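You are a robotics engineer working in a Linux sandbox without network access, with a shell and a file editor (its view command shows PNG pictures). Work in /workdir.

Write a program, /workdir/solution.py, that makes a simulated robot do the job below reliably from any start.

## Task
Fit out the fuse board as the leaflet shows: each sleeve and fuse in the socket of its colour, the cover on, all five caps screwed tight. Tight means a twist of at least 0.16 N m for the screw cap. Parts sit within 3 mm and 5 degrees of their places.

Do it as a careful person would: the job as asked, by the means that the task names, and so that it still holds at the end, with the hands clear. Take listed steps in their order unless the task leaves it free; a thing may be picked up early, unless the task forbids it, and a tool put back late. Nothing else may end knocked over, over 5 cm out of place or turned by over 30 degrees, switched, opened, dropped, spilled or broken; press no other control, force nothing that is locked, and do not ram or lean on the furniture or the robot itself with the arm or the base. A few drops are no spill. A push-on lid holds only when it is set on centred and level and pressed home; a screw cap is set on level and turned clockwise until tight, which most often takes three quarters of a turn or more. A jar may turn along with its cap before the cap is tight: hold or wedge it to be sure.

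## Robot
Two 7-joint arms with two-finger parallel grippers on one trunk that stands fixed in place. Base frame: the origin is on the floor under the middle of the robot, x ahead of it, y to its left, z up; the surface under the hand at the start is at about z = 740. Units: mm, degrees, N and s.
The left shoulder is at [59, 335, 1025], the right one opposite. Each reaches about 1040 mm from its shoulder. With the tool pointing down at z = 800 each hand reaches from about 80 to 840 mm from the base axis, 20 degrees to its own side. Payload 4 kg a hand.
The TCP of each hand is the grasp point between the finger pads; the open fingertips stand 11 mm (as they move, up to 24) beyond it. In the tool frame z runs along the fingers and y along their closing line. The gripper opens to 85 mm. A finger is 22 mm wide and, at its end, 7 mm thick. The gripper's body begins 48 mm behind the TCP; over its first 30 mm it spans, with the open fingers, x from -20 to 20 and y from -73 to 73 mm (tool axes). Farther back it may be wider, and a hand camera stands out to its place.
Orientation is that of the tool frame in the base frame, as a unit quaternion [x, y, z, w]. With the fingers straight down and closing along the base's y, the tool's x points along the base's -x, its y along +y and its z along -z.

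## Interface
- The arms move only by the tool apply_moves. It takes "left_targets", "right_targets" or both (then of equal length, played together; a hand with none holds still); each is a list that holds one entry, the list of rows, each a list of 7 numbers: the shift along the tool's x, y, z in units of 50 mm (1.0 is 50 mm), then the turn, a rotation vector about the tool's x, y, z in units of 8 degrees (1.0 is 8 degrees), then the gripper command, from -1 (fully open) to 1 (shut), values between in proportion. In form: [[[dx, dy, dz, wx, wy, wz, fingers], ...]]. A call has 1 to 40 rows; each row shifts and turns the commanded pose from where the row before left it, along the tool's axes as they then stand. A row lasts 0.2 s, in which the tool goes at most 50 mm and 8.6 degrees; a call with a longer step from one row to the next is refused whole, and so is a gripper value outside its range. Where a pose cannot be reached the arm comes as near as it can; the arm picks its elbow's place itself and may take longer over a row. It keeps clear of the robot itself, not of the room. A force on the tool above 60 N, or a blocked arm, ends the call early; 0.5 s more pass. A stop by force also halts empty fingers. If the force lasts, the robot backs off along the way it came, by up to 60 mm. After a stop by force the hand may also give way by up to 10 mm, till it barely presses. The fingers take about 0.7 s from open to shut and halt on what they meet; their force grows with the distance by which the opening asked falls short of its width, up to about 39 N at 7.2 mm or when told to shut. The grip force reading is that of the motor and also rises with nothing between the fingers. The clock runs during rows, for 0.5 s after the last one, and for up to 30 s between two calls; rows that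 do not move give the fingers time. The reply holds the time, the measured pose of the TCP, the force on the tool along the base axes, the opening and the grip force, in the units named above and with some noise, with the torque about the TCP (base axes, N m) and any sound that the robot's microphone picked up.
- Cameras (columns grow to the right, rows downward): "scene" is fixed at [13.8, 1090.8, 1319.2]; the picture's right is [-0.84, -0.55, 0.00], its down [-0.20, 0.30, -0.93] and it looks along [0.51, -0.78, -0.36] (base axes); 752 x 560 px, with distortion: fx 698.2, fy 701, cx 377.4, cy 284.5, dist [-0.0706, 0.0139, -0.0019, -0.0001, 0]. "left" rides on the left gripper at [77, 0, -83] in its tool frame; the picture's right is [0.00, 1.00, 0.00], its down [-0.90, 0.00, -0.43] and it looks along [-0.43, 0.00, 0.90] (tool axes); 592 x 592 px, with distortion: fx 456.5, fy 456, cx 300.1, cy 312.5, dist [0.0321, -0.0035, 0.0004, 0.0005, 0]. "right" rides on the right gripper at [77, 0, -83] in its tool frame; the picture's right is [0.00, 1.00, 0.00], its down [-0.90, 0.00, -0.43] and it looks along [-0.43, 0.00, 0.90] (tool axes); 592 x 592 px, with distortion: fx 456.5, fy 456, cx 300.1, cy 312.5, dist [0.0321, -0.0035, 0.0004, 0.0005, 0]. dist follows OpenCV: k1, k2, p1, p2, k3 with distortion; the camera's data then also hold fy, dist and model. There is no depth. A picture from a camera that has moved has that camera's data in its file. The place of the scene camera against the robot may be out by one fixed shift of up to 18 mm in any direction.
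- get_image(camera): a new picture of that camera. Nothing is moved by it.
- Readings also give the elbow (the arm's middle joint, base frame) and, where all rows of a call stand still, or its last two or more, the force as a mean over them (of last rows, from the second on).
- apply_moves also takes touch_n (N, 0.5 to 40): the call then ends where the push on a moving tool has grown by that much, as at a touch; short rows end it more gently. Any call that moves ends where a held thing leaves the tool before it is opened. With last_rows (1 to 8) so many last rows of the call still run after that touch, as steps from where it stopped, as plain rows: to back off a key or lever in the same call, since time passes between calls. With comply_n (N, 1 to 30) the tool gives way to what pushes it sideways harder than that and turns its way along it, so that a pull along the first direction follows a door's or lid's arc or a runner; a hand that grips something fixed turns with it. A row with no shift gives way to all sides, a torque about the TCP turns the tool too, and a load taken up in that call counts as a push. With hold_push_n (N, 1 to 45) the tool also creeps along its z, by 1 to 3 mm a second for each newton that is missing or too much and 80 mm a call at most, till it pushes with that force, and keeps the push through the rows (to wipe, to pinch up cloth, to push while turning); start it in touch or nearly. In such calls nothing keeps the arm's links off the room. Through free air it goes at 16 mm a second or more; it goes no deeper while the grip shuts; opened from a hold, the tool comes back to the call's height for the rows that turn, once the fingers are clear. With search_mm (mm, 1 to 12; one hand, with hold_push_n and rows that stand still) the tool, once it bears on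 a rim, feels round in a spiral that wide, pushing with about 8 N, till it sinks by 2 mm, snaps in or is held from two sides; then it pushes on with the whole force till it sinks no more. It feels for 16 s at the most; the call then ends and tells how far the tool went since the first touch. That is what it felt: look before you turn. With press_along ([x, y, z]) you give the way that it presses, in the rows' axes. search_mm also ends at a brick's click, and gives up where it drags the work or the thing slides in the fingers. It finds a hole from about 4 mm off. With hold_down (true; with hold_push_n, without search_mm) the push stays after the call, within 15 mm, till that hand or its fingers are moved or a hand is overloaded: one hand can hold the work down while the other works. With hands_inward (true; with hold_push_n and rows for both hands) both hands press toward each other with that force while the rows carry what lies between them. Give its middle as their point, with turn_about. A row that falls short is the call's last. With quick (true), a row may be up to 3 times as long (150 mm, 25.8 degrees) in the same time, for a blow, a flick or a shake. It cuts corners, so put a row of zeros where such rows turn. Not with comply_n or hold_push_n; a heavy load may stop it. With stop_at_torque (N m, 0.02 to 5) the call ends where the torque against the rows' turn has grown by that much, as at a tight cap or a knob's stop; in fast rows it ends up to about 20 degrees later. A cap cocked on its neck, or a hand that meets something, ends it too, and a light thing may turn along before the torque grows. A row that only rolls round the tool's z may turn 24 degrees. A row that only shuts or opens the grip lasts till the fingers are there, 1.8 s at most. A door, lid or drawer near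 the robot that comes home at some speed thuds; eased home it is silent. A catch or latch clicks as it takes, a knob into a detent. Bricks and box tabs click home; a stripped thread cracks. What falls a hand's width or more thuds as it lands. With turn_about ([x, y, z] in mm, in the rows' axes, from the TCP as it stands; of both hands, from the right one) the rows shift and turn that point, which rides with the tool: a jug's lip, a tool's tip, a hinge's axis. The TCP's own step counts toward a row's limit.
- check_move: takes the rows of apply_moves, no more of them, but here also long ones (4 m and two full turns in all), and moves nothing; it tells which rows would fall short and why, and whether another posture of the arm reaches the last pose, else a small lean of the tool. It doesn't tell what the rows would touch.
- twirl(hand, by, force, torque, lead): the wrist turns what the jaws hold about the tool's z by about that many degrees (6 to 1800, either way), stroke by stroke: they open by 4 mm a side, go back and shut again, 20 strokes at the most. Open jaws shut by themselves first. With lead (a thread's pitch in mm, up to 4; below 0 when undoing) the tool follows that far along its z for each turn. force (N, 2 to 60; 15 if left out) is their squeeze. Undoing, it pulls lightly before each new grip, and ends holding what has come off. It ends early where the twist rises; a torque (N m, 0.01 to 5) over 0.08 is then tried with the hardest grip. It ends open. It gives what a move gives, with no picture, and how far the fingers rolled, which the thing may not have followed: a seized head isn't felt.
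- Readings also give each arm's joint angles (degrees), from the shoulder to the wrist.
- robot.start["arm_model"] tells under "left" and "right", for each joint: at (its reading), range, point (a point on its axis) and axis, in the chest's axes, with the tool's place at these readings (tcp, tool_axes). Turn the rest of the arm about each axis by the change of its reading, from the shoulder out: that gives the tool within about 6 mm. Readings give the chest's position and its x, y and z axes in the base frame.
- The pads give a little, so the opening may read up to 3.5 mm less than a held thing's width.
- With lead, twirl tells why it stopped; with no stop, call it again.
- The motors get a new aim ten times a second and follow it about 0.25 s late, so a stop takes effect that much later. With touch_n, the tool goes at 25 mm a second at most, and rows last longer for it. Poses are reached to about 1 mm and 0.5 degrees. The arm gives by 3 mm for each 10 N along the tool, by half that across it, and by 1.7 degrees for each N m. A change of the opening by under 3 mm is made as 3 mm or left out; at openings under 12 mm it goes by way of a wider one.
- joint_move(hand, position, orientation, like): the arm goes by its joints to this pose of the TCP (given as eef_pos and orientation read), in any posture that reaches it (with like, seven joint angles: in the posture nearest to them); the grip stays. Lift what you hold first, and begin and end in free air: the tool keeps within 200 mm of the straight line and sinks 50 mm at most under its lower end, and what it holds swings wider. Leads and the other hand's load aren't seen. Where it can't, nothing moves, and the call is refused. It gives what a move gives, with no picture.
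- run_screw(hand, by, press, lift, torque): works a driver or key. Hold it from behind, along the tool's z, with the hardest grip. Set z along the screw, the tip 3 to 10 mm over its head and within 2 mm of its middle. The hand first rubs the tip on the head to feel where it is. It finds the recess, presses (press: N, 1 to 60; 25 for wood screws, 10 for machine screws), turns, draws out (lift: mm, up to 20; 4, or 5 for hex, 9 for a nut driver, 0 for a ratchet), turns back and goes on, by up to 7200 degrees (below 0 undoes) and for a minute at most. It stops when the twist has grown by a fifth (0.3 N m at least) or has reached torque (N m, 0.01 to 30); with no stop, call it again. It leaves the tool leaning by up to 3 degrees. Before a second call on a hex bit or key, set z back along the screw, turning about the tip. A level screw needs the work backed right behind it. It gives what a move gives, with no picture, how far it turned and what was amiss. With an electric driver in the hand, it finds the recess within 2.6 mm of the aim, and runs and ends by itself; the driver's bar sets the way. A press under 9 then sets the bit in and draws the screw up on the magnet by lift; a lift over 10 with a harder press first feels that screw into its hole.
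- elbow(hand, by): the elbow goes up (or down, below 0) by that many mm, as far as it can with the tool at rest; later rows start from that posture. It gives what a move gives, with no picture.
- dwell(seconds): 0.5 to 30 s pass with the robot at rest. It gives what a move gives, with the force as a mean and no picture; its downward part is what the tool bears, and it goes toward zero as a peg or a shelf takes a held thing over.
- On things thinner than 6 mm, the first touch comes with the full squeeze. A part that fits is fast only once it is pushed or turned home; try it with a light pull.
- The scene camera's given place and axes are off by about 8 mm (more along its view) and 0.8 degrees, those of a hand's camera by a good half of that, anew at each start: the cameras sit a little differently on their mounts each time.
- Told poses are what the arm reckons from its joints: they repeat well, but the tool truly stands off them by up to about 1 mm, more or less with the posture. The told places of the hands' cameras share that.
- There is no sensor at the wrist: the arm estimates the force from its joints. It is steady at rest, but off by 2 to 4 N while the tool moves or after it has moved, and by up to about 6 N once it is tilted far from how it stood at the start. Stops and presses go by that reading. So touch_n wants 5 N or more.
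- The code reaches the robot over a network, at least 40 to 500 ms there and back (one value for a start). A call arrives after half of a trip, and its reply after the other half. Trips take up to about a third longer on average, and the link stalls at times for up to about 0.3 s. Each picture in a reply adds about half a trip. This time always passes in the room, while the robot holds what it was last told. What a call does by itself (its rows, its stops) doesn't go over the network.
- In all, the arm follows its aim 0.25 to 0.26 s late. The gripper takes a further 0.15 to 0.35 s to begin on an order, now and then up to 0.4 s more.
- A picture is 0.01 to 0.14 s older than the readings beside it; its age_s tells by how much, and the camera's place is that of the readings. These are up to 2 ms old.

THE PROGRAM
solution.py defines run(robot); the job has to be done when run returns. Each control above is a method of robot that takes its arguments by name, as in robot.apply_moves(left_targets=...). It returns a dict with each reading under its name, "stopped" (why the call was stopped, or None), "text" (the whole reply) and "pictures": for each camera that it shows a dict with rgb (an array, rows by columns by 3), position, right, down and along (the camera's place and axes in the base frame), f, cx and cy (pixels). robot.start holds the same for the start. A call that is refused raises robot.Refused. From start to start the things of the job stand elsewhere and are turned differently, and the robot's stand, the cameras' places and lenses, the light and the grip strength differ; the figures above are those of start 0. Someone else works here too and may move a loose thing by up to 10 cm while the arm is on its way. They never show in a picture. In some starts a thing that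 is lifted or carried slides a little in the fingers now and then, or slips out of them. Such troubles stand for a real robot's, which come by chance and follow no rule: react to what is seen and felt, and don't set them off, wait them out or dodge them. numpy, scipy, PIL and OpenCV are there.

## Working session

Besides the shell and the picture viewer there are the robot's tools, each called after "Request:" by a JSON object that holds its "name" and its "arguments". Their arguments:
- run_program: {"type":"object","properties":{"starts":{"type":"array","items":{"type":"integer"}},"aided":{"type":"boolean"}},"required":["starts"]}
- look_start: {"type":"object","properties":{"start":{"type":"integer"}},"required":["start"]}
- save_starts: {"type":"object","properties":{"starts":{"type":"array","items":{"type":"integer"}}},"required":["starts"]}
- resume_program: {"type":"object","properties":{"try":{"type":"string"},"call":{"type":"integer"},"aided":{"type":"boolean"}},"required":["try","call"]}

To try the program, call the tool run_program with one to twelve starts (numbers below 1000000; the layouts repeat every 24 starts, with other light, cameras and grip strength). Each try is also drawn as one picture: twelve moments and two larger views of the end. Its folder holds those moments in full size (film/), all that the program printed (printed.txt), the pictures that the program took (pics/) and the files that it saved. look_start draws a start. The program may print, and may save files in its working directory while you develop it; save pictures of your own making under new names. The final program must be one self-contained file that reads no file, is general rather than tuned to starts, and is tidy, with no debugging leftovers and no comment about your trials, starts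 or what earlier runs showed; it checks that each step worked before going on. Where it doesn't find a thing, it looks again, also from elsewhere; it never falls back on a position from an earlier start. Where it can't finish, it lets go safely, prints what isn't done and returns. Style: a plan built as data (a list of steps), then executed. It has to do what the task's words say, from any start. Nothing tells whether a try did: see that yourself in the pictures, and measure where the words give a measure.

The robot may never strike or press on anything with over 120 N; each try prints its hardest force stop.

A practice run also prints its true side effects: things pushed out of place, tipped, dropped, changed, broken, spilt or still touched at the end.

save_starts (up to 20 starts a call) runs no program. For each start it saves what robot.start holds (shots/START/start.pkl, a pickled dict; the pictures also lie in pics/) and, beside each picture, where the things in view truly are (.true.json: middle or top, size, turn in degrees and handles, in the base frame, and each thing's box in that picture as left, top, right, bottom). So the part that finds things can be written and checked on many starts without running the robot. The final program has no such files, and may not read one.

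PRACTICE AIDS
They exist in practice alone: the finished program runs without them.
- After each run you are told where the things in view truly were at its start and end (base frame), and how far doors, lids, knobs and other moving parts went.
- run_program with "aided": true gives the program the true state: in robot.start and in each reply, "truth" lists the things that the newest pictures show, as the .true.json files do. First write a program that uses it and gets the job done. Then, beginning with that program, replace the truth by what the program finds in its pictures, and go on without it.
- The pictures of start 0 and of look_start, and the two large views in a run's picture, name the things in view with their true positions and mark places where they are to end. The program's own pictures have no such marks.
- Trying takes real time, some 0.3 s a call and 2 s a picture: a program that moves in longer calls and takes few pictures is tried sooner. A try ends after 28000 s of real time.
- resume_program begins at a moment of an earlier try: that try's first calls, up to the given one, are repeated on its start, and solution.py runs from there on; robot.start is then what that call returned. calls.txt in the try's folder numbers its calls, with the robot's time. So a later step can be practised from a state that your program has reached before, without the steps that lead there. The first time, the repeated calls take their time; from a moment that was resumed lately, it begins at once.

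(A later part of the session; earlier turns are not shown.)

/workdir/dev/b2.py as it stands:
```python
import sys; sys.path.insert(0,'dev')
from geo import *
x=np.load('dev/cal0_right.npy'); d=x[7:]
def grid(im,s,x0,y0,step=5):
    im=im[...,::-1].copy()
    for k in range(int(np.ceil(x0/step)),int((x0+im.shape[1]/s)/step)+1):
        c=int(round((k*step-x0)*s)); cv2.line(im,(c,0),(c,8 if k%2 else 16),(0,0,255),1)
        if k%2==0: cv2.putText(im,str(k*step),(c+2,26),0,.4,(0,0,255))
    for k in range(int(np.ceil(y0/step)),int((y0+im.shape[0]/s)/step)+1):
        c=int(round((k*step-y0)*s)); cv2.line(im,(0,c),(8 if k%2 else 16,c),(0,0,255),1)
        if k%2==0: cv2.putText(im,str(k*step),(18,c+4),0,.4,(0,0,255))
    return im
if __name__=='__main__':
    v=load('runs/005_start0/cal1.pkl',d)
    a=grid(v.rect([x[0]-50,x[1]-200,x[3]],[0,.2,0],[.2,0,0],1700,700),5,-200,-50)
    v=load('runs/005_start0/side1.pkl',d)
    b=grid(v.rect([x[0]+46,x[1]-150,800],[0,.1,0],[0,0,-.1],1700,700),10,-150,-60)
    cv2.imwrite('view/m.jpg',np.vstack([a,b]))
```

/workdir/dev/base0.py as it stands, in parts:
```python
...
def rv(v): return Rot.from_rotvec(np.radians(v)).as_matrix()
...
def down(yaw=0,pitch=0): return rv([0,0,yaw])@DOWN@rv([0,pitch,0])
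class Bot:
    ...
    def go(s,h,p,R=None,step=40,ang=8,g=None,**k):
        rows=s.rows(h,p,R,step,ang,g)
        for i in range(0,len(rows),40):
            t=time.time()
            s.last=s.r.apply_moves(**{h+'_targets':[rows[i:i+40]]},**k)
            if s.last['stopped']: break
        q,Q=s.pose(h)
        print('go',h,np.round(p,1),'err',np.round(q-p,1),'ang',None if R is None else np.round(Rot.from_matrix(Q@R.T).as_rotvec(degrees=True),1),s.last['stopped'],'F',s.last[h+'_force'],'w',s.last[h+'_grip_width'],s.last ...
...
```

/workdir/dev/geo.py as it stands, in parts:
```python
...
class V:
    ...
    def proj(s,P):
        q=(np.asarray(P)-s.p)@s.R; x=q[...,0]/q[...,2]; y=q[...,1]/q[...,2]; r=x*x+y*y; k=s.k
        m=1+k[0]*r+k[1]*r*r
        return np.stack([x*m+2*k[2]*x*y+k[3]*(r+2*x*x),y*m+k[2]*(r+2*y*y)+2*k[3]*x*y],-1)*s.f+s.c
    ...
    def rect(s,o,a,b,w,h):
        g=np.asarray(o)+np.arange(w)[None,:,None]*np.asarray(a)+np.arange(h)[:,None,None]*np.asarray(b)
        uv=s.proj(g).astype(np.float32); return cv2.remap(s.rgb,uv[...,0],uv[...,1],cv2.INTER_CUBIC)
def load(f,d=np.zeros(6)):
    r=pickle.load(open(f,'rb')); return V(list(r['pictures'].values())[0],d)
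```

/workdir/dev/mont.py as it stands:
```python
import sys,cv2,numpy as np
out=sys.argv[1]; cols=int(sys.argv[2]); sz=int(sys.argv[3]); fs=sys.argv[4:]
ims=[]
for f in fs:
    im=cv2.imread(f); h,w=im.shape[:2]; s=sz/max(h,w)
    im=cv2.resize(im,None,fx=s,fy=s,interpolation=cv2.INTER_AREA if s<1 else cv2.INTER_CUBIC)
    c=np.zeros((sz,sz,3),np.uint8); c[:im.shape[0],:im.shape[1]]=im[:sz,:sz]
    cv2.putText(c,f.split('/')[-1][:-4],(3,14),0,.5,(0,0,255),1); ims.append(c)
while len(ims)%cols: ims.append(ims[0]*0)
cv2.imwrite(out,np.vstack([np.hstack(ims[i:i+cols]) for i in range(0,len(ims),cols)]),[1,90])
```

View /workdir/view/m.jpg

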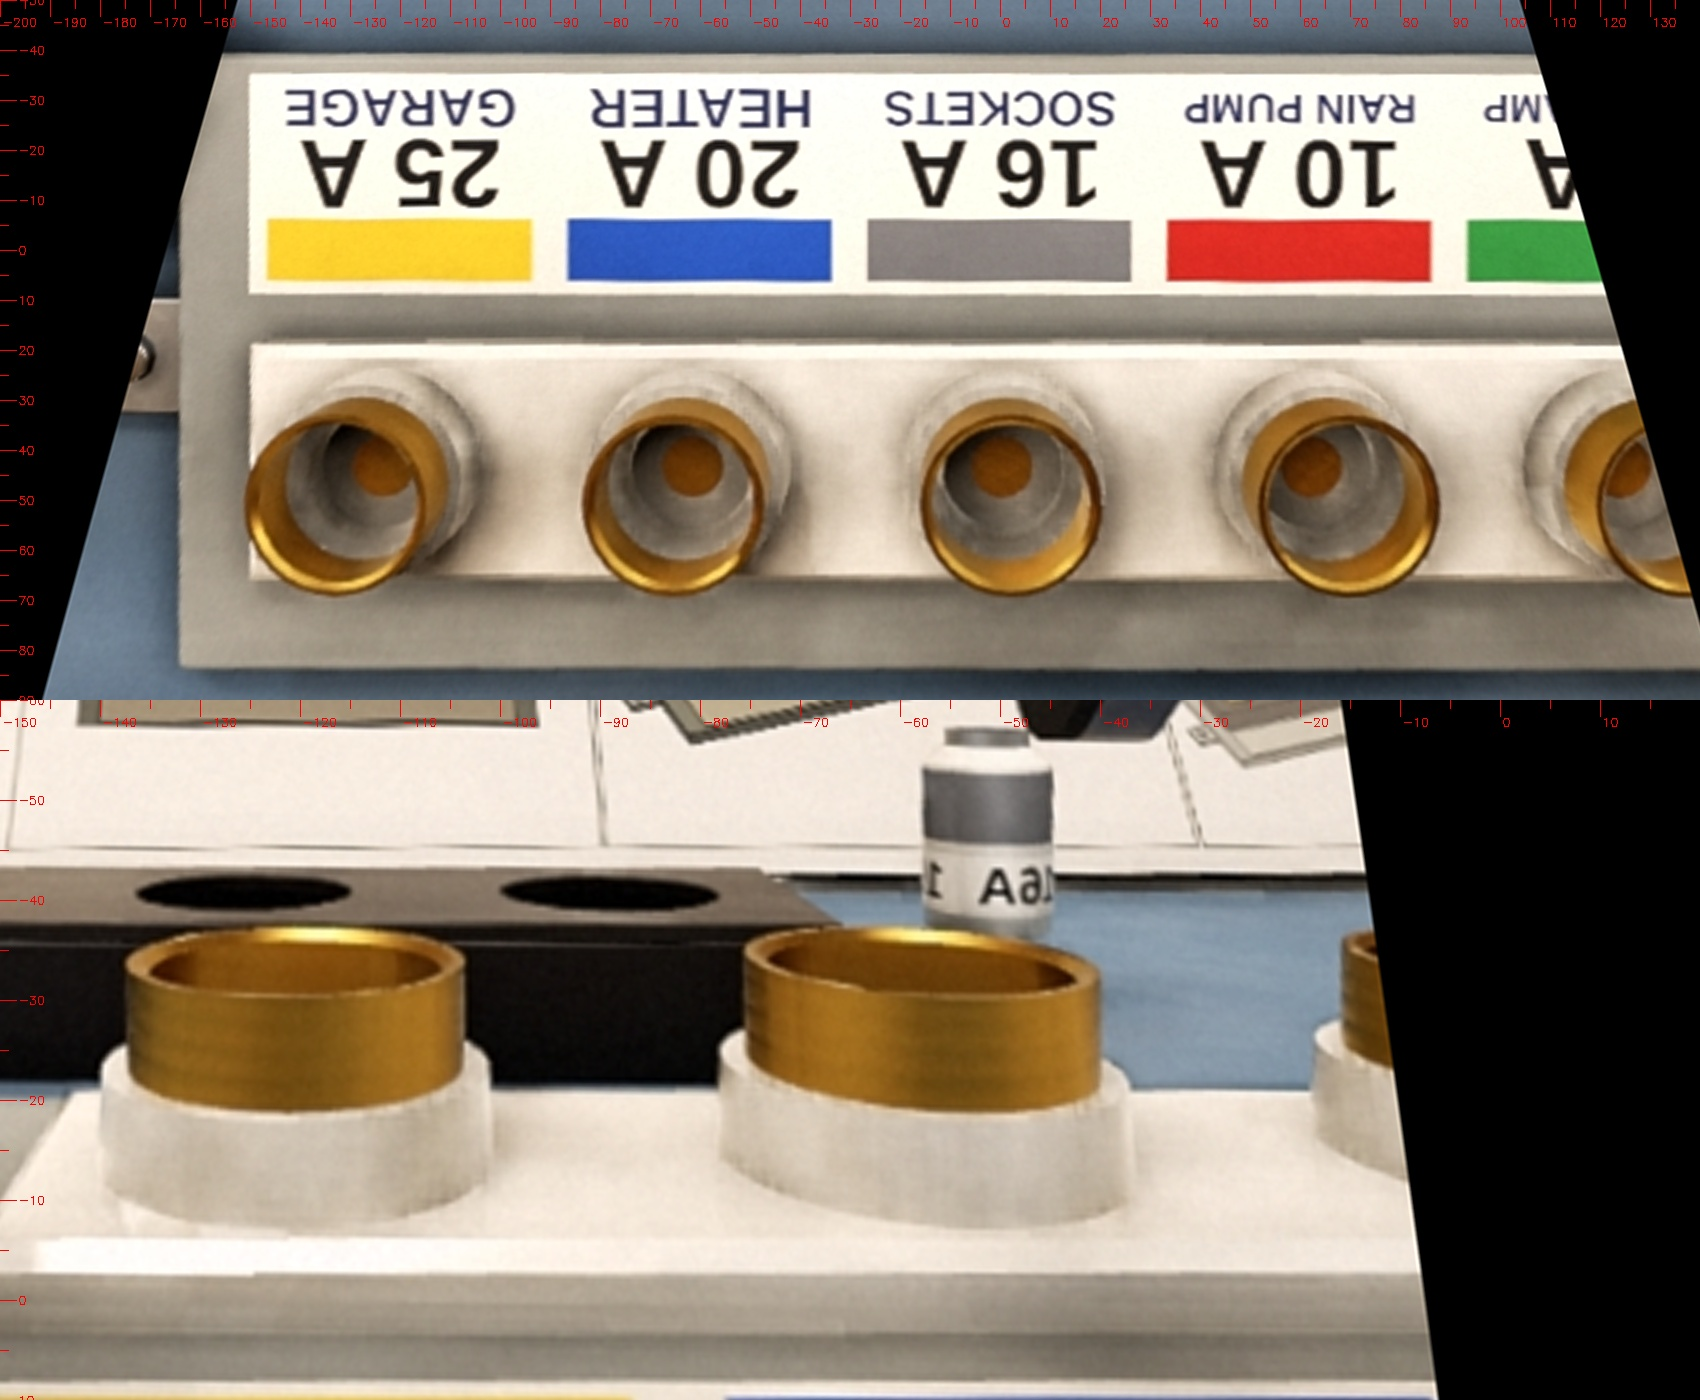

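```bash
cd /workdir; cat > dev/b3.py <<'E'
import sys; sys.path.insert(0,'dev')
from geo import *
x=np.load('dev/cal0_right.npy'); d=x[7:]
fs=[f'runs/005_start0/cal{i}.pkl' for i in range(10)]+[f'runs/004_start0/board{i}.pkl' for i in (1,2,3,4)]+['runs/005_start0/side1.pkl']
vs=[load(f,d) for f in fs]
def samp(im,uv): return cv2.remap(im,uv[...,0].astype(np.float32),uv[...,1].astype(np.float32),cv2.INTER_LINEAR)
a=np.radians(np.arange(0,360,10)); U=np.c_[np.cos(a),np.sin(a),0*a]
def fit(name,y,side,sign):
  for rng in (8,5,3,3):
    def mod(y): return np.concatenate([np.array([x[0]+y[0],x[1]+(i-2)*60+y[1],y[2]])+U*y[3] for i in range(5)])
    N=np.tile(U,(5,1)); P=mod(y); obs=[]
    for v in vs:
        im=v.rgb.astype(np.float32); br=(im[...,0]-im[...,2])/(im[...,0]+20)
        br=im[...,0]*0.75-im[...,2]
        uv=v.proj(P); T=np.cross(N,[0,0,1]); t=v.proj(P+T*.1)-uv; n=np.c_[t[:,1],-t[:,0]]; n/=np.linalg.norm(n,axis=1)[:,None]
        n*=np.sign(((v.proj(P+N*.1)-uv)*n).sum(1))[:,None]
        ss=np.arange(-rng-1,rng+1.01,.25); pr=-sign*samp(br,uv[:,None]+ss[None,:,None]*n[:,None])
        g=pr[:,8:]-pr[:,:-8]; j=g.argmax(1); ok=(g.max(1)>25)&(uv>8).all(1)&(uv<584).all(1)&(j>0)&(j<g.shape[1]-1)&((uv[:,1]<385)|(abs(uv[:,0]-315)<160))
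        w=P-v.p; w/=np.linalg.norm(w,axis=1)[:,None]
        if side: ok&=(w*N).sum(1)*side>0.03
        w=np.clip(g-.5*g.max(1)[:,None],0,None)*(abs(np.arange(g.shape[1])-j[:,None])<8); off=(w*ss[4:-4]).sum(1)/(w.sum(1)+1e-6)
        obs.append((ok,uv+off[:,None]*n,n))
    res=lambda y:np.concatenate([((v.proj(mod(y))-q)*n).sum(1)[ok] for v,(ok,q,n) in zip(vs,obs)])
    y=least_squares(res,y,loss='cauchy',f_scale=.5).x
  print(name,y,len(res(y)),np.median(abs(res(y))))
fit('top outer',[42,0,774,16],1,1)
fit('bottom outer',[42,0,763,16],-1,1)
fit('top inner',[42,0,773,14],-1,-1)
fit('bottom inner',[42,0,763,14],1,-1)
fit('contact',[42,0,752,6],0,1)
E
python3 dev/b3.py
cat > dev/b4.py <<'E'
import sys; sys.path.insert(0,'dev')
from geo import *
from b2 import grid
x=np.load('dev/cal0_right.npy'); d=x[7:]
v=load('runs/005_start0/cal9.pkl',d)
a=grid(v.rect([x[0]+42-25,x[1]-120-25,763],[0,1/16,0],[1/16,0,0],800,800),16,-25,-25)
v=load('runs/004_start0/cap2.pkl',d)
b=grid(v.rect([636-25*1.3,-310-25*1.3,757],[0,1/12,0],[1/12,0,0],800,800),12,-32.5,-32.5)
v=load('runs/005_start0/side2.pkl')
c=grid(v.rect([618,286-30,800],[0,1/12,0],[0,0,-1/12],800,800),12,-30,-60)
v=load('runs/004_start0/sleeve1.pkl')
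e=grid(v.rect([574-25,411-25,759],[0,1/16,0],[1/16,0,0],800,800),16,-25,-25)
cv2.imwrite('view/m.jpg',np.vstack([np.hstack([a,b]),np.hstack([c,e])]))
E
python3 dev/b4.py
```

```text
top outer [ 40.7   -0.04 775.28  16.04] 882 0.3486148619216748
bottom outer [ 40.72   0.   765.28  16.06] 728 0.30774218489215877
top inner [ 40.77   0.01 774.4   14.23] 582 0.3542394450025643
bottom inner [ 40.71  -0.   765.33  14.18] 696 0.30857140990405657
contact [ 40.75  -0.03 756.35   5.88] 1202 0.32927625762255563
```

View /workdir/view/m.jpg

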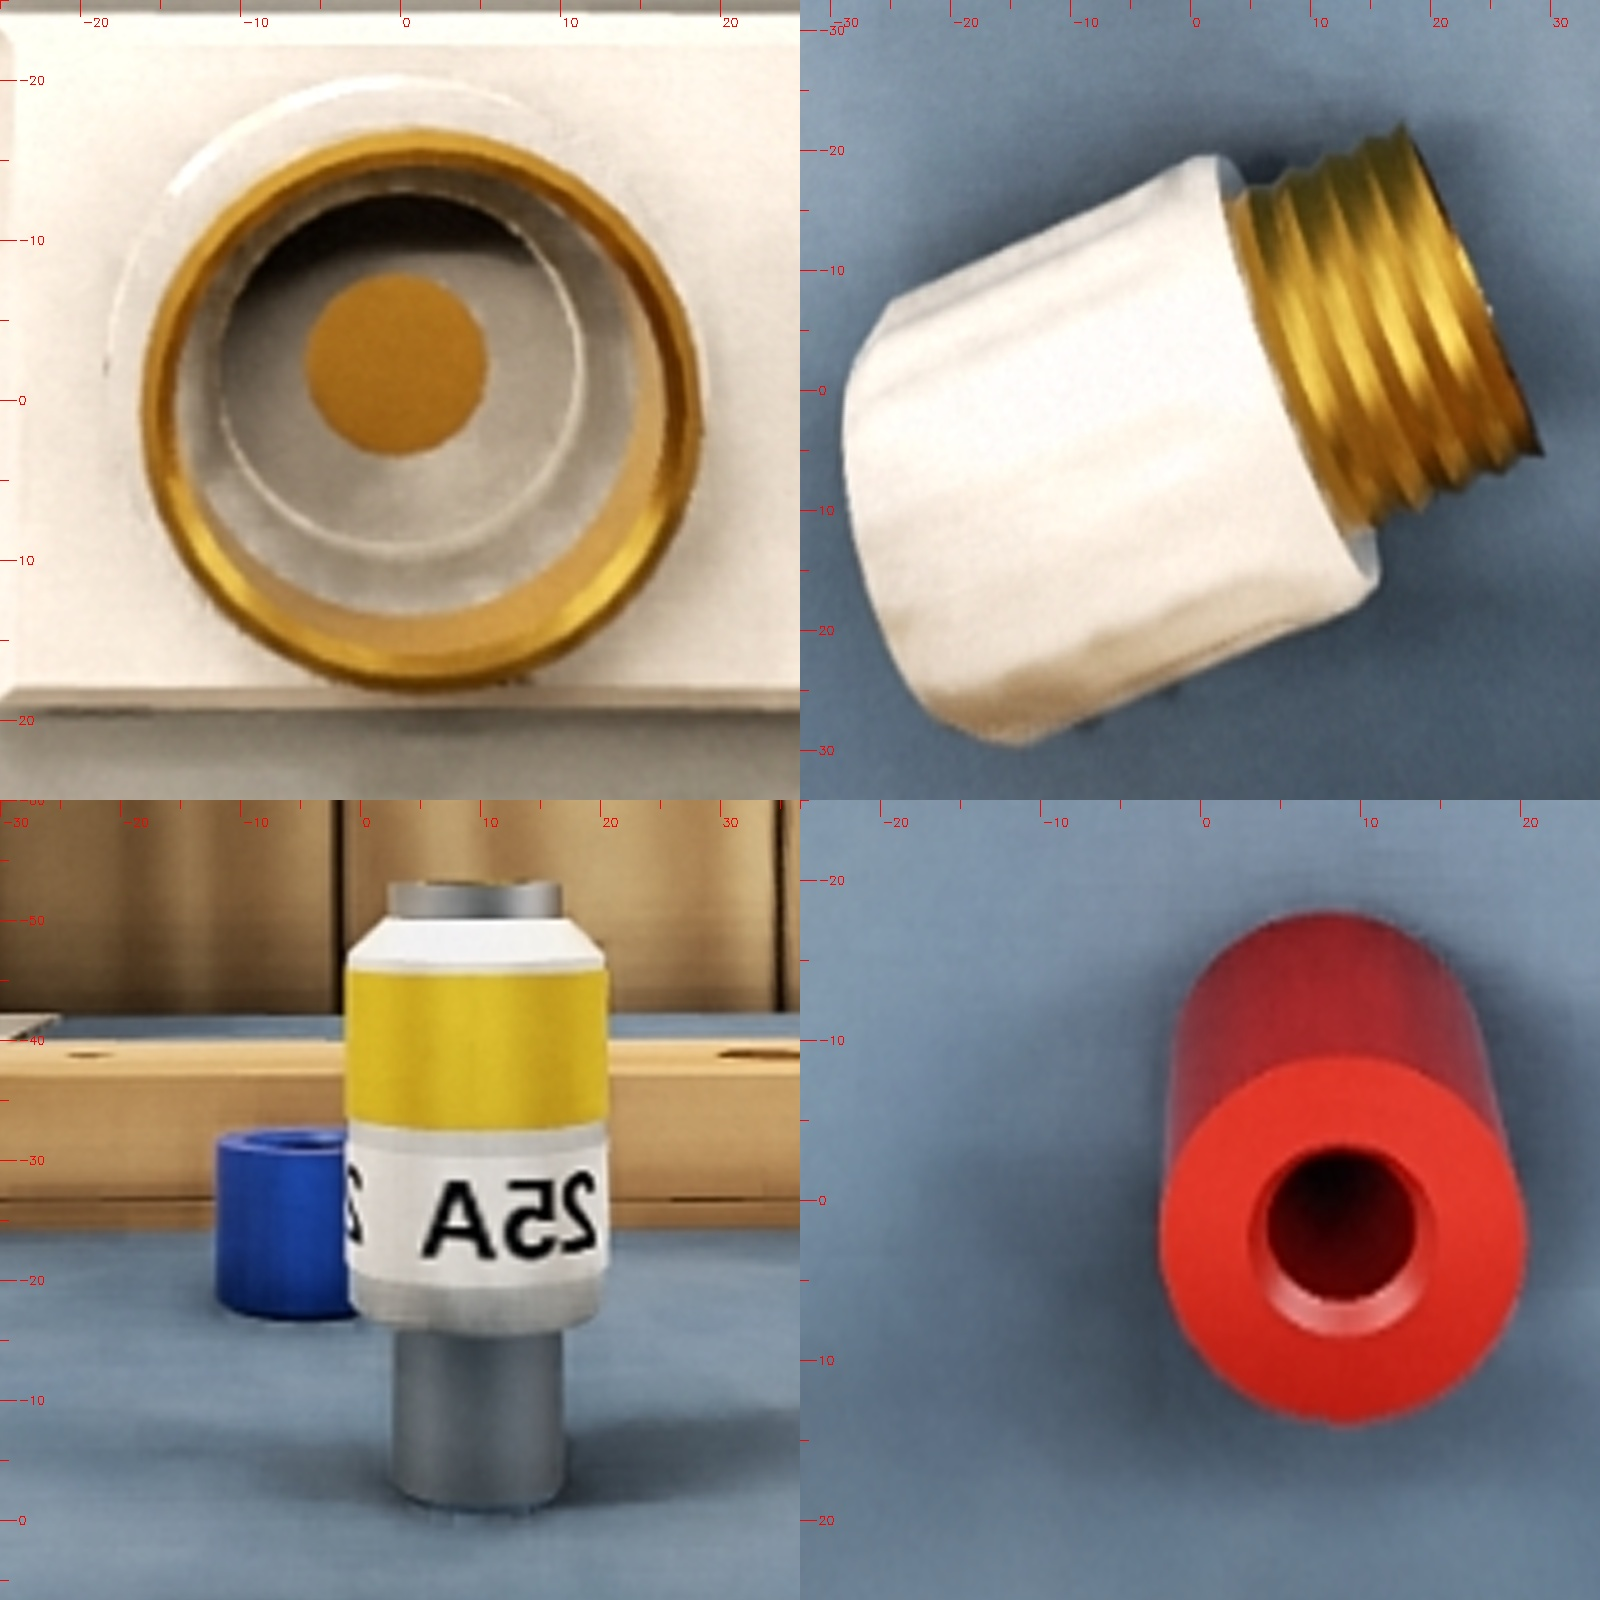

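```bash
cd /workdir; cat dev/base0.py > solution.py; cat >> solution.py <<'E'
def run(robot):
    b=Bot(robot)
    def rd(tag,h):
        l=b.last; print(tag,l[h+'_eef_pos'],l[h+'_orientation'],'F',l[h+'_force'],'T',l[h+'_torque'],'q',l[h+'_joint angles'],l[h+'_grip_width'],l['time'],l['stopped'])
    def jm(h,p,R,like):
        b.last=robot.joint_move(hand=h,position=list(map(float,p)),orientation=Rot.from_matrix(R).as_quat().tolist(),like=like); rd('jm',h)
    def settle(h):
        b.last=robot.dwell(seconds=0.5); rd(' dwell',h)
    def snap(h,n):
        b.last=robot.dwell(seconds=0.5)
        r=robot.get_image(camera=h); r['read']={k:v for k,v in b.last.items() if k!='pictures'}
        pickle.dump(r,open(n+'.pkl','wb')); cv2.imwrite(n+'.png',r['pictures'][h]['rgb'][...,::-1])
    def P(yaw,tilt=0): return down(180+yaw,tilt)
    jm('left',[450,450,1000],P(0),[0,30,0,90,0,60,0]); print(b.last['text']); settle('left')
    jm('right',[450,-450,1000],P(0),[0,30,0,90,0,60,0]); settle('right')
    r=robot.check_move(left_targets=[[[1,0,0,0,0,0,-1]]]); print(r)
    r=robot.check_move(left_targets=[[[1,0,0,0,0,0,-1],[12,0,0,0,0,0,-1],[-12,0,0,0,0,0,-1]]]); print(r)
    h='left'
    b.go(h,[400,300,850],P(0)); rd('mv',h); settle(h); settle(h); settle(h)
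    for i in range(3):
        b.last=robot.apply_moves(left_targets=[[[0,0,0,0,0,0,-1]]]); rd('zero',h)
    for i in range(5):
        b.last=robot.apply_moves(left_targets=[[[.004,0,0,0,0,0,-1]]]); rd('0.2',h)
    for i in range(3):
        b.last=robot.apply_moves(left_targets=[[[0,.01,0,0,0,0,-1]]]); rd('0.5y',h)
    for g in (-1,-.27,.2,.5,1):
        b.go(h,[400,300,790],P(0),g=g); b.last=robot.apply_moves(left_targets=[[[0,0,0,0,0,0,g]]*5]); rd('above',h)
        b.go(h,[400,300,745],P(0),step=2,touch_n=6); rd('touch',h); settle(h)
        b.last=robot.apply_moves(left_targets=[[[0,0,0,0,0,0,g]]]); rd('zero',h)
        b.last=robot.apply_moves(left_targets=[[[0,0,.02,0,0,0,g]]]); rd('+1',h)
        b.last=robot.apply_moves(left_targets=[[[0,0,.02,0,0,0,g]]]); rd('+1',h)
        b.last=robot.apply_moves(left_targets=[[[0,0,-.4,0,0,0,g]]]); rd('-20',h)
    print(b.last['text'])
    b.go(h,[450,350,950],P(0),g=-1)
    # gripper outline: right camera looks along +y at the left hand
    Rr=rv([0,0,90])@down(180,0); Rr=rv([0,0,90])@P(0,80)
    b.go('right',[500,-150,1000],Rr); rd('side','right')
    b.go('left',[500,130,950],P(0)); snap('right','g_side')
    b.go('left',[500,130,950],P(90)); snap('right','g_front')
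    for g in (.2,.5):
        b.go('left',[500,130,950],P(90),g=g); snap('right',f'g_front{g}')
    b.go('left',[500,130,950],P(-90),g=0); snap('right','g_back')
    b.go('left',[450,450,1000],P(0),g=-1)
    for h in ('right','left'):
        k=0
        for (x,y,z,yaw,t) in [(620,-29,1000,0,25),(620,-29,860,0,0),(620,-29,860,90,0),(620,-29,860,-90,0),(620,-29,860,0,35),(630,-149,830,0,0),(630,91,830,0,0),(630,-29,830,45,0),(630,-29,830,-45,20)]:
            b.go(h,[x,y,z],P(yaw+(20 if h=='right' else -20),t)); snap(h,f'c_{h}{k}'); rd('cal',h); k+=1
        b.go(h,[450,450 if h=='left' else -450,1000],P(0))
E
```

```text
(no output)
```

Request:
{"name": "run_program", "arguments": {"starts": [0]}}

```text
start 0: the program ran to its end; ended at 209 s after 135 calls; force stops 0; side effects: none; picture: runs/006_start0/film.png
truly, at the start (base frame, mm): fuse cover middle [759.0, -223.0, 752.0], turned -89.0 degrees; green gauge sleeve middle [481.0, -51.0, 749.0], turned 137.0 degrees; six amp fuse middle [771.0, 126.0, 765.0], turned 173.0 degrees; red gauge sleeve middle [574.0, 411.0, 749.0], turned -102.0 degrees; ten amp fuse middle [515.0, 66.0, 765.0], turned -32.0 degrees; grey gauge sleeve middle [681.0, 154.0, 749.0], turned 119.0 degrees; sixteen amp fuse middle [772.0, -35.0, 765.0], turned 137.0 degrees; blue gauge sleeve middle [690.0, 270.0, 749.0], turned -72.0 degrees; twenty amp fuse middle [443.0, 80.0, 765.0], turned -103.0 degrees; yellow gauge sleeve middle [898.0, 311.0, 749.0], turned 99.0 degrees; twenty-five amp fuse middle [618.0, 286.0, 765.0], turned -104.0 degrees; screw cap middle [567.0, -400.0, 757.0], turned -168.0 degrees; screw cap middle [450.0, -233.0, 757.0], turned 156.0 degrees; screw cap middle [636.0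, -310.0, 757.0], turned -111.0 degrees; screw cap middle [575.0, -214.0, 757.0], turned -71.0 degrees; screw cap middle [757.0, -502.0, 757.0], turned -119.0 degrees
truly, at the end (base frame, mm): fuse cover middle [759.0, -223.0, 752.0], turned -89.0 degrees; green gauge sleeve middle [481.0, -51.0, 749.0], turned 137.0 degrees; six amp fuse middle [771.0, 126.0, 765.0], turned 173.0 degrees; red gauge sleeve middle [574.0, 411.0, 749.0], turned -102.0 degrees; ten amp fuse middle [515.0, 66.0, 765.0], turned -32.0 degrees; grey gauge sleeve middle [681.0, 154.0, 749.0], turned 119.0 degrees; sixteen amp fuse middle [772.0, -35.0, 765.0], turned 137.0 degrees; blue gauge sleeve middle [690.0, 270.0, 749.0], turned -72.0 degrees; twenty amp fuse middle [443.0, 80.0, 765.0], turned -103.0 degrees; yellow gauge sleeve middle [898.0, 311.0, 749.0], turned 99.0 degrees; twenty-five amp fuse middle [618.0, 286.0, 765.0], turned -104.0 degrees; screw cap middle [567.0, -400.0, 757.0], turned -168.0 degrees; screw cap middle [450.0, -233.0, 757.0], turned 156.0 degrees; screw cap middle [636.0, -310.0, 757.0], turned -111.0 degrees; screw cap middle [579.0, -267.0, 757.0], turned 42.0 degrees; screw cap middle [757.0, -502.0, 757.0], turned -119.0 degrees
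4] T [-0.13, -0.26, -0.12] q [62.0, 75.9, 117.9, 89.6, -74.7, 117.2, -175.1] 85.1 171.8 None
go left [620 -29 860] err [-121.9  163.9   89.4] ang [-1.000e-01 -4.000e-01 -1.296e+02] None F [0.4, 0.1, 0.5] w 85.1 0.0 t 173.1 [] 0.3
cal [498.1, 134.8, 949.5] [-0.262, 0.965, -0.003, 0.0] F [0.3, 0.0, 0.5] T [-0.03, -0.19, 0.03] q [62.0, 75.9, 117.9, 89.8, -74.6, 117.2, -175.4] 85.1 174.4 None
go left [620 -29 860] err [ 1.   0.2 -0.6] ang [-0.2 -0.1  0. ] None F [-0.6, 1.5, 1.3] w 85.1 0.1 t 179.1 [] 0.8
cal [621.0, -29.2, 859.9] [0.819, 0.574, 0.001, 0.003] F [-0.7, 1.4, 1.1] T [-0.24, -0.05, 0.08] q [53.5, 72.6, 81.3, 47.0, -71.6, 95.4, -77.1] 85.1 180.3 None
go left [620 -29 860] err [ 1.   0.2 -0.3] ang [  0.5   0.2 -80.7] None F [-0.4, -0.6, 1.0] w 85.1 0.0 t 184.5 [] 0.8
cal [621.1, -28.8, 859.9] [0.094, 0.996, 0.004, 0.001] F [-0.4, -0.6, 1.0] T [0.15, -0.03, 0.0] q [53.7, 78.7, 98.4, 46.2, -87.1, 103.7, -175.6] 85.1 185.8 None
go left [620 -29 860] err [ 0.  -0.6 -0.1] ang [  50.3  -13.6 -163.1] None F [-0.8, -1.2, -0.5] w 85.1 0.1 t 187.1 [] 0.3
cal [620.2, -29.3, 860.1] [0.094, 0.996, 0.001, 0.003] F [-0.8, -1.2, -0.4] T [0.29, -0.12, 0.1] q [53.9, 79.7, 101.2, 47.1, -89.9, 104.8, -175.1] 85.1 188.4 None
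go left [ 630 -149  830] err [ -9.8 119.7  30. ] ang [ 5.000e-01  1.000e-01 -1.708e+02] None F [-0.8, -1.2, -0.4] w 85.1 0.1 t 189.7 [] 0.3
cal [620.2, -29.3, 860.0] [0.094, 0.996, 0.001, 0.003] F [-0.8, -1.2, -0.5] T [0.3, -0.14, 0.11] q [53.9, 79.7, 101.2, 47.1, -89.9, 104.8, -175.1] 85.1 191.0 None
go left [630  91 830] err [ -10.6 -120.7   30. ] ang [ 5.000e-01  1.000e-01 -1.703e+02] None F [-0.2, 0.5, -0.6] w 85.1 0.0 t 192.3 [] 0.5
cal [619.4, -29.8, 860.1] [0.09, 0.996, 0.001, 0.003] F [-0.3, 0.5, -0.6] T [0.05, -0.04, -0.01] q [54.1, 79.7, 101.2, 47.2, -89.8, 104.8, -175.6] 85.1 193.6 None
go left [630 -29 830] err [-1.   0.4 -0.7] ang [-0.1  0.3 -0.3] None F [-0.5, 0.4, 0.8] w 85.1 0.1 t 198.7 [] 1.2
cal [629.3, -28.7, 829.0] [0.977, 0.215, -0.004, 0.0] F [-0.3, -0.7, 0.5] T [0.21, -0.14, 0.02] q [52.5, 80.6, 95.6, 45.2, -87.3, 100.9, -31.4] 85.1 200.0 None
go left [630 -29 830] err [-0.2 -0.5  0.6] ang [ 0.2 -0.3  0.1] None F [-0.7, -0.6, 0.2] w 85.1 0.0 t 203.5 [] 0.8
cal [629.9, -29.4, 830.5] [0.831, -0.528, 0.147, 0.091] F [-0.6, -1.0, 0.4] T [0.18, -0.31, 0.05] q [59.2, 80.9, 95.7, 74.6, -102.3, 94.1, 79.2] 85.1 204.8 None
go left [ 450  450 1000] err [ 0.4  1.1 -0.6] ang [0.  0.2 0. ] None F [-1.4, -0.2, 0.6] w 85.1 0.1 t 208.9 [] 0.9
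```

```bash
cd /workdir/runs/006_start0; grep -v '^\(left\|right\|chest\|time\)[_ :]' printed.txt | cut -c1-420 | sed -n 1,68p | sed 's/ q \[[^]]*\]\(.*\)/\1/' ; python3 ../../dev/mont.py ../../view/m.jpg 3 592 g_*.png film/11*.png
```

```text
jm [449.8, 449.9, 999.8] [1.0, 0.001, 0.0, 0.0] F [-0.9, -0.9, 0.5] T [0.16, -0.44, 0.05] 85.1 7.1 None
 dwell [449.9, 450.0, 1000.0] [1.0, 0.0, 0.0, 0.0] F [-0.9, -1.0, 0.5] T [0.17, -0.43, 0.04] 85.1 8.3 None
jm [449.4, -450.0, 1000.1] [1.0, -0.001, 0.0, 0.0] F [-1.1, 0.2, 0.0] T [-0.11, -0.09, -0.15] 85.1 15.2 None
 dwell [449.5, -450.0, 1000.0] [1.0, 0.0, 0.0, 0.0] F [-1.1, 0.3, 0.0] T [-0.12, -0.09, -0.15] 85.1 16.4 None
{'stopped': None, 'text': 'every row is in reach', 'every row is in reach': '', 'pictures': {}}
{'stopped': None, 'text': 'left hand would fall short: row 2, 3 (row 2: joint 4 at its end (1 is at the shoulder); short by 372.0 mm and 0.0 degrees; another posture of the arm reaches the last pose)', 'left hand would fall short': 'row 2, 3 (row 2: joint 4 at its end (1 is at the shoulder); short by 372.0 mm and 0.0 degrees; another posture of the arm reaches the last pose)', 'pictures': {}}
go left [400 300 850] err [-0.4 -0.5 -0.6] ang [ 0.2 -0.   0. ] None F [0.6, 0.1, 0.6] w 85.1 0.0 t 18.9 [] 0.4
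mv [399.6, 299.5, 849.4] [1.0, 0.0, 0.0, -0.002] F [0.6, 0.1, 0.6] T [0.07, 0.14, 0.21] 85.1 18.9 None
 dwell [399.8, 300.0, 850.0] [1.0, 0.0, 0.0, 0.0] F [0.5, 0.0, 0.0] T [0.08, 0.11, 0.19] 85.1 20.1 None
 dwell [399.8, 300.0, 849.9] [1.0, 0.0, 0.0, 0.0] F [0.5, 0.1, 0.0] T [0.08, 0.12, 0.19] 85.1 21.4 None
 dwell [399.8, 300.0, 849.9] [1.0, 0.0, 0.0, 0.0] F [0.6, 0.1, 0.0] T [0.1, 0.14, 0.19] 85.1 22.6 None
zero [399.8, 300.0, 849.9] [1.0, 0.0, 0.0, 0.0] F [0.5, 0.1, 0.0] T [0.09, 0.12, 0.17] 85.1 23.5 None
zero [399.8, 300.0, 849.9] [1.0, 0.0, 0.0, 0.0] F [0.5, 0.2, 0.0] T [0.07, 0.14, 0.18] 85.1 24.5 None
zero [399.8, 300.0, 849.9] [1.0, 0.0, 0.0, 0.0] F [0.5, 0.0, -0.1] T [0.09, 0.12, 0.17] 85.1 25.5 None
0.2 [399.8, 300.0, 849.9] [1.0, 0.0, 0.0, 0.0] F [0.5, 0.1, 0.0] T [0.07, 0.12, 0.19] 85.1 26.4 None
0.2 [400.7, 300.5, 850.3] [1.0, 0.0, 0.0, 0.0] F [0.4, 0.1, -1.1] T [0.03, 0.04, 0.19] 85.1 27.4 None
0.2 [400.6, 300.6, 850.1] [1.0, 0.0, 0.0, 0.0] F [0.3, 0.2, -1.1] T [0.01, 0.04, 0.22] 85.1 28.3 None
0.2 [400.6, 300.6, 850.1] [1.0, 0.0, 0.0, 0.0] F [0.3, 0.2, -1.2] T [-0.01, 0.04, 0.22] 85.1 29.3 None
0.2 [401.3, 299.5, 850.1] [1.0, 0.0, 0.0, 0.0] F [0.4, 0.6, -0.5] T [-0.04, 0.08, 0.22] 85.1 30.2 None
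0.5y [401.3, 299.5, 850.0] [1.0, 0.0, 0.0, 0.0] F [0.3, 0.5, -0.6] T [-0.05, 0.07, 0.23] 85.1 31.2 None
0.5y [401.3, 299.5, 850.1] [1.0, 0.0, 0.0, 0.0] F [0.3, 0.5, -0.5] T [-0.04, 0.06, 0.22] 85.1 32.1 None
0.5y [400.9, 298.2, 850.0] [1.0, 0.0, 0.0, 0.0] F [0.1, 0.0, -0.9] T [0.09, 0.05, 0.18] 85.1 33.1 None
go left [400 300 790] err [ 0.1  1.  -0.4] ang [0.  0.1 0. ] None F [-0.5, 0.0, 1.6] w 85.1 0.1 t 34.4 [] 0.3
above [400.3, 300.8, 790.0] [1.0, 0.0, 0.0, 0.0] F [-0.6, 0.1, 1.6] T [0.09, -0.09, 0.1] 85.1 36.1 None
go left [400 300 745] err [0.8 0.  5.9] ang [0. 0. 0.] stopped in row 21 (left hand): the force on the tool changed by as much as was asked; the commanded pose now lies on the row's line, as far along as the tool got F [-1.0, 0.6, 1.7] w 85.1 0.6 t 41.2 [] 0.9
touch [400.8, 300.0, 750.9] [1.0, 0.0, 0.0, 0.0] F [-1.0, 0.6, 1.7] T [-0.06, -0.3, 0.03] 85.1 41.2 stopped in row 21 (left hand): the force on the tool changed by as much as was asked; the commanded pose now lies on the row's line, as far along as the tool got
 dwell [400.8, 300.0, 750.9] [1.0, 0.0, 0.0, 0.0] F [-1.1, 0.5, 1.7] T [-0.04, -0.29, 0.03] 85.1 42.4 None
zero [400.8, 300.0, 750.9] [1.0, 0.0, 0.0, 0.0] F [-1.2, 0.6, 1.6] T [-0.06, -0.3, 0.02] 85.1 43.4 None
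+1 [400.8, 300.0, 750.9] [1.0, 0.0, 0.0, 0.0] F [-1.6, 0.7, 4.1] T [-0.04, -0.29, 0.03] 85.1 44.3 None
+1 [400.8, 300.0, 750.9] [1.0, 0.0, 0.001, 0.0] F [-1.4, -0.8, 6.4] T [-0.06, -0.28, 0.05] 85.1 45.3 None
-20 [400.3, 300.1, 768.6] [1.0, 0.0, 0.001, 0.0] F [-1.0, -0.5, -0.3] T [0.2, -0.21, -0.05] 85.1 46.2 None
go left [400 300 790] err [-0.6  0.3  0.3] ang [0.  0.  0.1] None F [-2.2, -1.8, 0.0] w 54.3 0.2 t 47.7 [] 0.5
above [399.4, 300.3, 790.2] [1.0, 0.0, 0.001, 0.0] F [-2.3, -1.9, 0.1] T [0.28, -0.44, -0.07] 54.3 49.4 None
go left [400 300 745] err [ 0.7 -0.1 15.2] ang [0. 0. 0.] stopped in row 17 (left hand): the force on the tool changed by as much as was asked; the commanded pose now lies on the row's line, as far along as the tool got F [-0.3, -1.3, 1.1] w 54.3 0.0 t 53.6 [] 0.8
touch [400.7, 299.9, 760.2] [1.0, 0.0, 0.0, 0.0] F [-0.3, -1.3, 1.1] T [0.13, -0.14, 0.27] 54.3 53.6 stopped in row 17 (left hand): the force on the tool changed by as much as was asked; the commanded pose now lies on the row's line, as far along as the tool got
 dwell [400.0, 300.8, 760.3] [1.0, 0.001, 0.001, 0.0] F [0.1, -1.1, 1.3] T [0.07, -0.12, 0.18] 54.3 54.8 None
zero [400.0, 300.7, 760.2] [1.0, 0.0, 0.001, 0.0] F [0.0, -1.0, 1.2] T [0.05, -0.13, 0.2] 54.3 55.8 None
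+1 [400.1, 300.7, 760.2] [1.0, 0.0, 0.001, 0.0] F [-0.3, -1.0, 4.0] T [0.05, -0.11, 0.18] 54.3 56.7 None
+1 [400.1, 300.6, 760.2] [1.0, 0.0, 0.001, 0.0] F [-0.9, -0.8, 6.6] T [0.06, -0.1, 0.18] 54.3 57.6 None
-20 [399.8, 299.7, 778.5] [1.0, 0.0, 0.001, 0.0] F [-0.9, -1.7, -0.1] T [0.3, -0.25, -0.15] 54.3 58.7 None
go left [400 300 790] err [0.6 0.6 0. ] ang [-0.  -0.1  0. ] None F [-0.3, -0.2, 0.3] w 34.3 0.2 t 60.2 [] 0.5
above [400.5, 300.6, 789.9] [1.0, 0.0, 0.001, 0.0] F [-0.2, -0.2, 0.4] T [-0.03, -0.2, -0.19] 34.3 62.0 None
go left [400 300 745] err [ 0.5  0.  18.2] ang [-0.  -0.1  0. ] stopped in row 16 (left hand): the force on the tool changed by as much as was asked; the commanded pose now lies on the row's line, as far along as the tool got F [-0.4, 0.1, 0.6] w 34.3 0.1 t 65.9 [] 0.8
touch [400.5, 300.0, 763.2] [1.0, 0.0, 0.001, 0.0] F [-0.4, 0.1, 0.6] T [0.08, -0.17, 0.08] 34.3 65.9 stopped in row 16 (left hand): the force on the tool changed by as much as was asked; the commanded pose now lies on the row's line, as far along as the tool got
 dwell [400.4, 300.0, 763.2] [1.0, 0.0, 0.001, 0.0] F [-0.8, 0.2, 0.4] T [0.06, -0.18, 0.07] 34.3 67.1 None
zero [400.4, 300.0, 763.2] [1.0, 0.0, 0.001, 0.0] F [-0.7, 0.1, 0.4] T [0.1, -0.16, 0.04] 34.3 68.1 None
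+1 [400.4, 300.0, 763.2] [1.0, 0.0, 0.001, 0.0] F [-1.1, 0.2, 3.1] T [0.08, -0.14, 0.06] 34.3 69.0 None
+1 [400.4, 300.0, 763.2] [1.0, 0.0, 0.001, 0.0] F [-1.6, 0.2, 5.6] T [0.08, -0.13, 0.05] 34.3 70.0 None
-20 [399.8, 300.4, 781.5] [1.0, 0.001, 0.002, 0.0] F [-1.5, 0.8, -0.1] T [-0.14, -0.33, -0.06] 34.3 71.0 None
go left [400 300 790] err [ 0.4  0.3 -0.4] ang [0.2 0.5 0. ] None F [-0.4, -0.6, 0.9] w 21.1 0.0 t 72.4 [] 0.5
above [400.3, 300.3, 789.6] [1.0, 0.0, -0.004, -0.002] F [-0.4, -0.7, 1.0] T [-0.01, -0.17, -0.05] 21.1 74.2 None
go left [400 300 745] err [ 0.8  0.1 19.1] ang [-0.2  0.2  0. ] stopped in row 16 (left hand): the force on the tool changed by as much as was asked; the commanded pose now lies on the row's line, as far along as the tool got F [-0.8, -2.1, 2.7] w 21.1 0.1 t 78.1 [] 0.7
touch [400.8, 300.1, 764.1] [1.0, 0.0, -0.002, 0.002] F [-0.8, -2.1, 2.7] T [0.31, -0.16, 0.24] 21.1 78.1 stopped in row 16 (left hand): the force on the tool changed by as much as was asked; the commanded pose now lies on the row's line, as far along as the tool got
 dwell [400.8, 300.1, 764.1] [1.0, 0.0, -0.002, 0.002] F [-0.9, -2.2, 2.5] T [0.32, -0.16, 0.23] 21.1 79.3 None
zero [400.8, 300.1, 764.1] [1.0, 0.0, -0.002, 0.002] F [-0.8, -2.1, 2.5] T [0.3, -0.16, 0.23] 21.1 80.3 None
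+1 [400.8, 300.1, 764.0] [1.0, 0.0, -0.002, 0.002] F [-1.2, -2.2, 4.8] T [0.33, -0.15, 0.25] 21.1 81.2 None
+1 [400.8, 300.1, 764.0] [1.0, 0.0, -0.001, 0.001] F [-1.7, -2.2, 7.6] T [0.37, -0.17, 0.24] 21.1 82.2 None
-20 [400.0, 300.1, 781.7] [1.0, 0.0, -0.002, 0.002] F [-0.1, -0.1, 0.2] T [0.03, -0.11, -0.21] 21.1 83.1 None
go left [400 300 790] err [0.1 0.1 0.7] ang [-0.  -0.1  0. ] None F [-0.4, -1.1, 0.0] w 0.0 28.6 t 84.6 [] 0.5
above [400.1, 300.1, 790.7] [1.0, 0.0, 0.001, 0.0] F [-0.4, -1.1, 0.1] T [0.17, -0.18, -0.21] 0.0 86.3 None
go left [400 300 745] err [ 0.5 -0.1 19.1] ang [-0.  -0.1  0. ] stopped in row 16 (left hand): the force on the tool changed by as much as was asked; the commanded pose now lies on the row's line, as far along as the tool got F [1.4, -0.7, 1.7] w 0.0 28.2 t 90.2 [] 0.9
touch [400.5, 299.9, 764.1] [1.0, 0.0, 0.001, 0.0] F [1.4, -0.7, 1.7] T [0.17, 0.16, 0.12] 0.0 90.2 stopped in row 16 (left hand): the force on the tool changed by as much as was asked; the commanded pose now lies on the row's line, as far along as the tool got
 dwell [400.6, 299.9, 764.1] [1.0, 0.0, 0.001, 0.0] F [1.4, -0.7, 1.1] T [0.18, 0.15, 0.11] 0.0 91.5 None
zero [400.6, 299.9, 764.1] [1.0, 0.0, 0.001, 0.0] F [1.4, -0.6, 1.1] T [0.16, 0.15, 0.11] 0.0 92.4 None
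+1 [400.6, 299.9, 764.1] [1.0, 0.0, 0.001, 0.0] F [1.2, -0.6, 3.8] T [0.18, 0.2, 0.12] 0.0 93.4 None
+1 [400.6, 299.9, 764.1] [1.0, 0.0, 0.001, 0.0] F [0.7, -0.5, 6.3] T [0.18, 0.21, 0.12] 0.0 94.3 None
-20 [400.2, 300.2, 781.9] [1.0, 0.0, 0.002, 0.0] F [-1.3, 0.7, -0.1] T [-0.08, -0.26, -0.01] 0.0 95.2 None
go left [450 350 950] err [ 0.6 -0.2  0.1] ang [-0.2  0.  -0.3] None F [-1.9, 0.8, -0.3] w 85.1 0.1 t 97.0 [] 0.6
```

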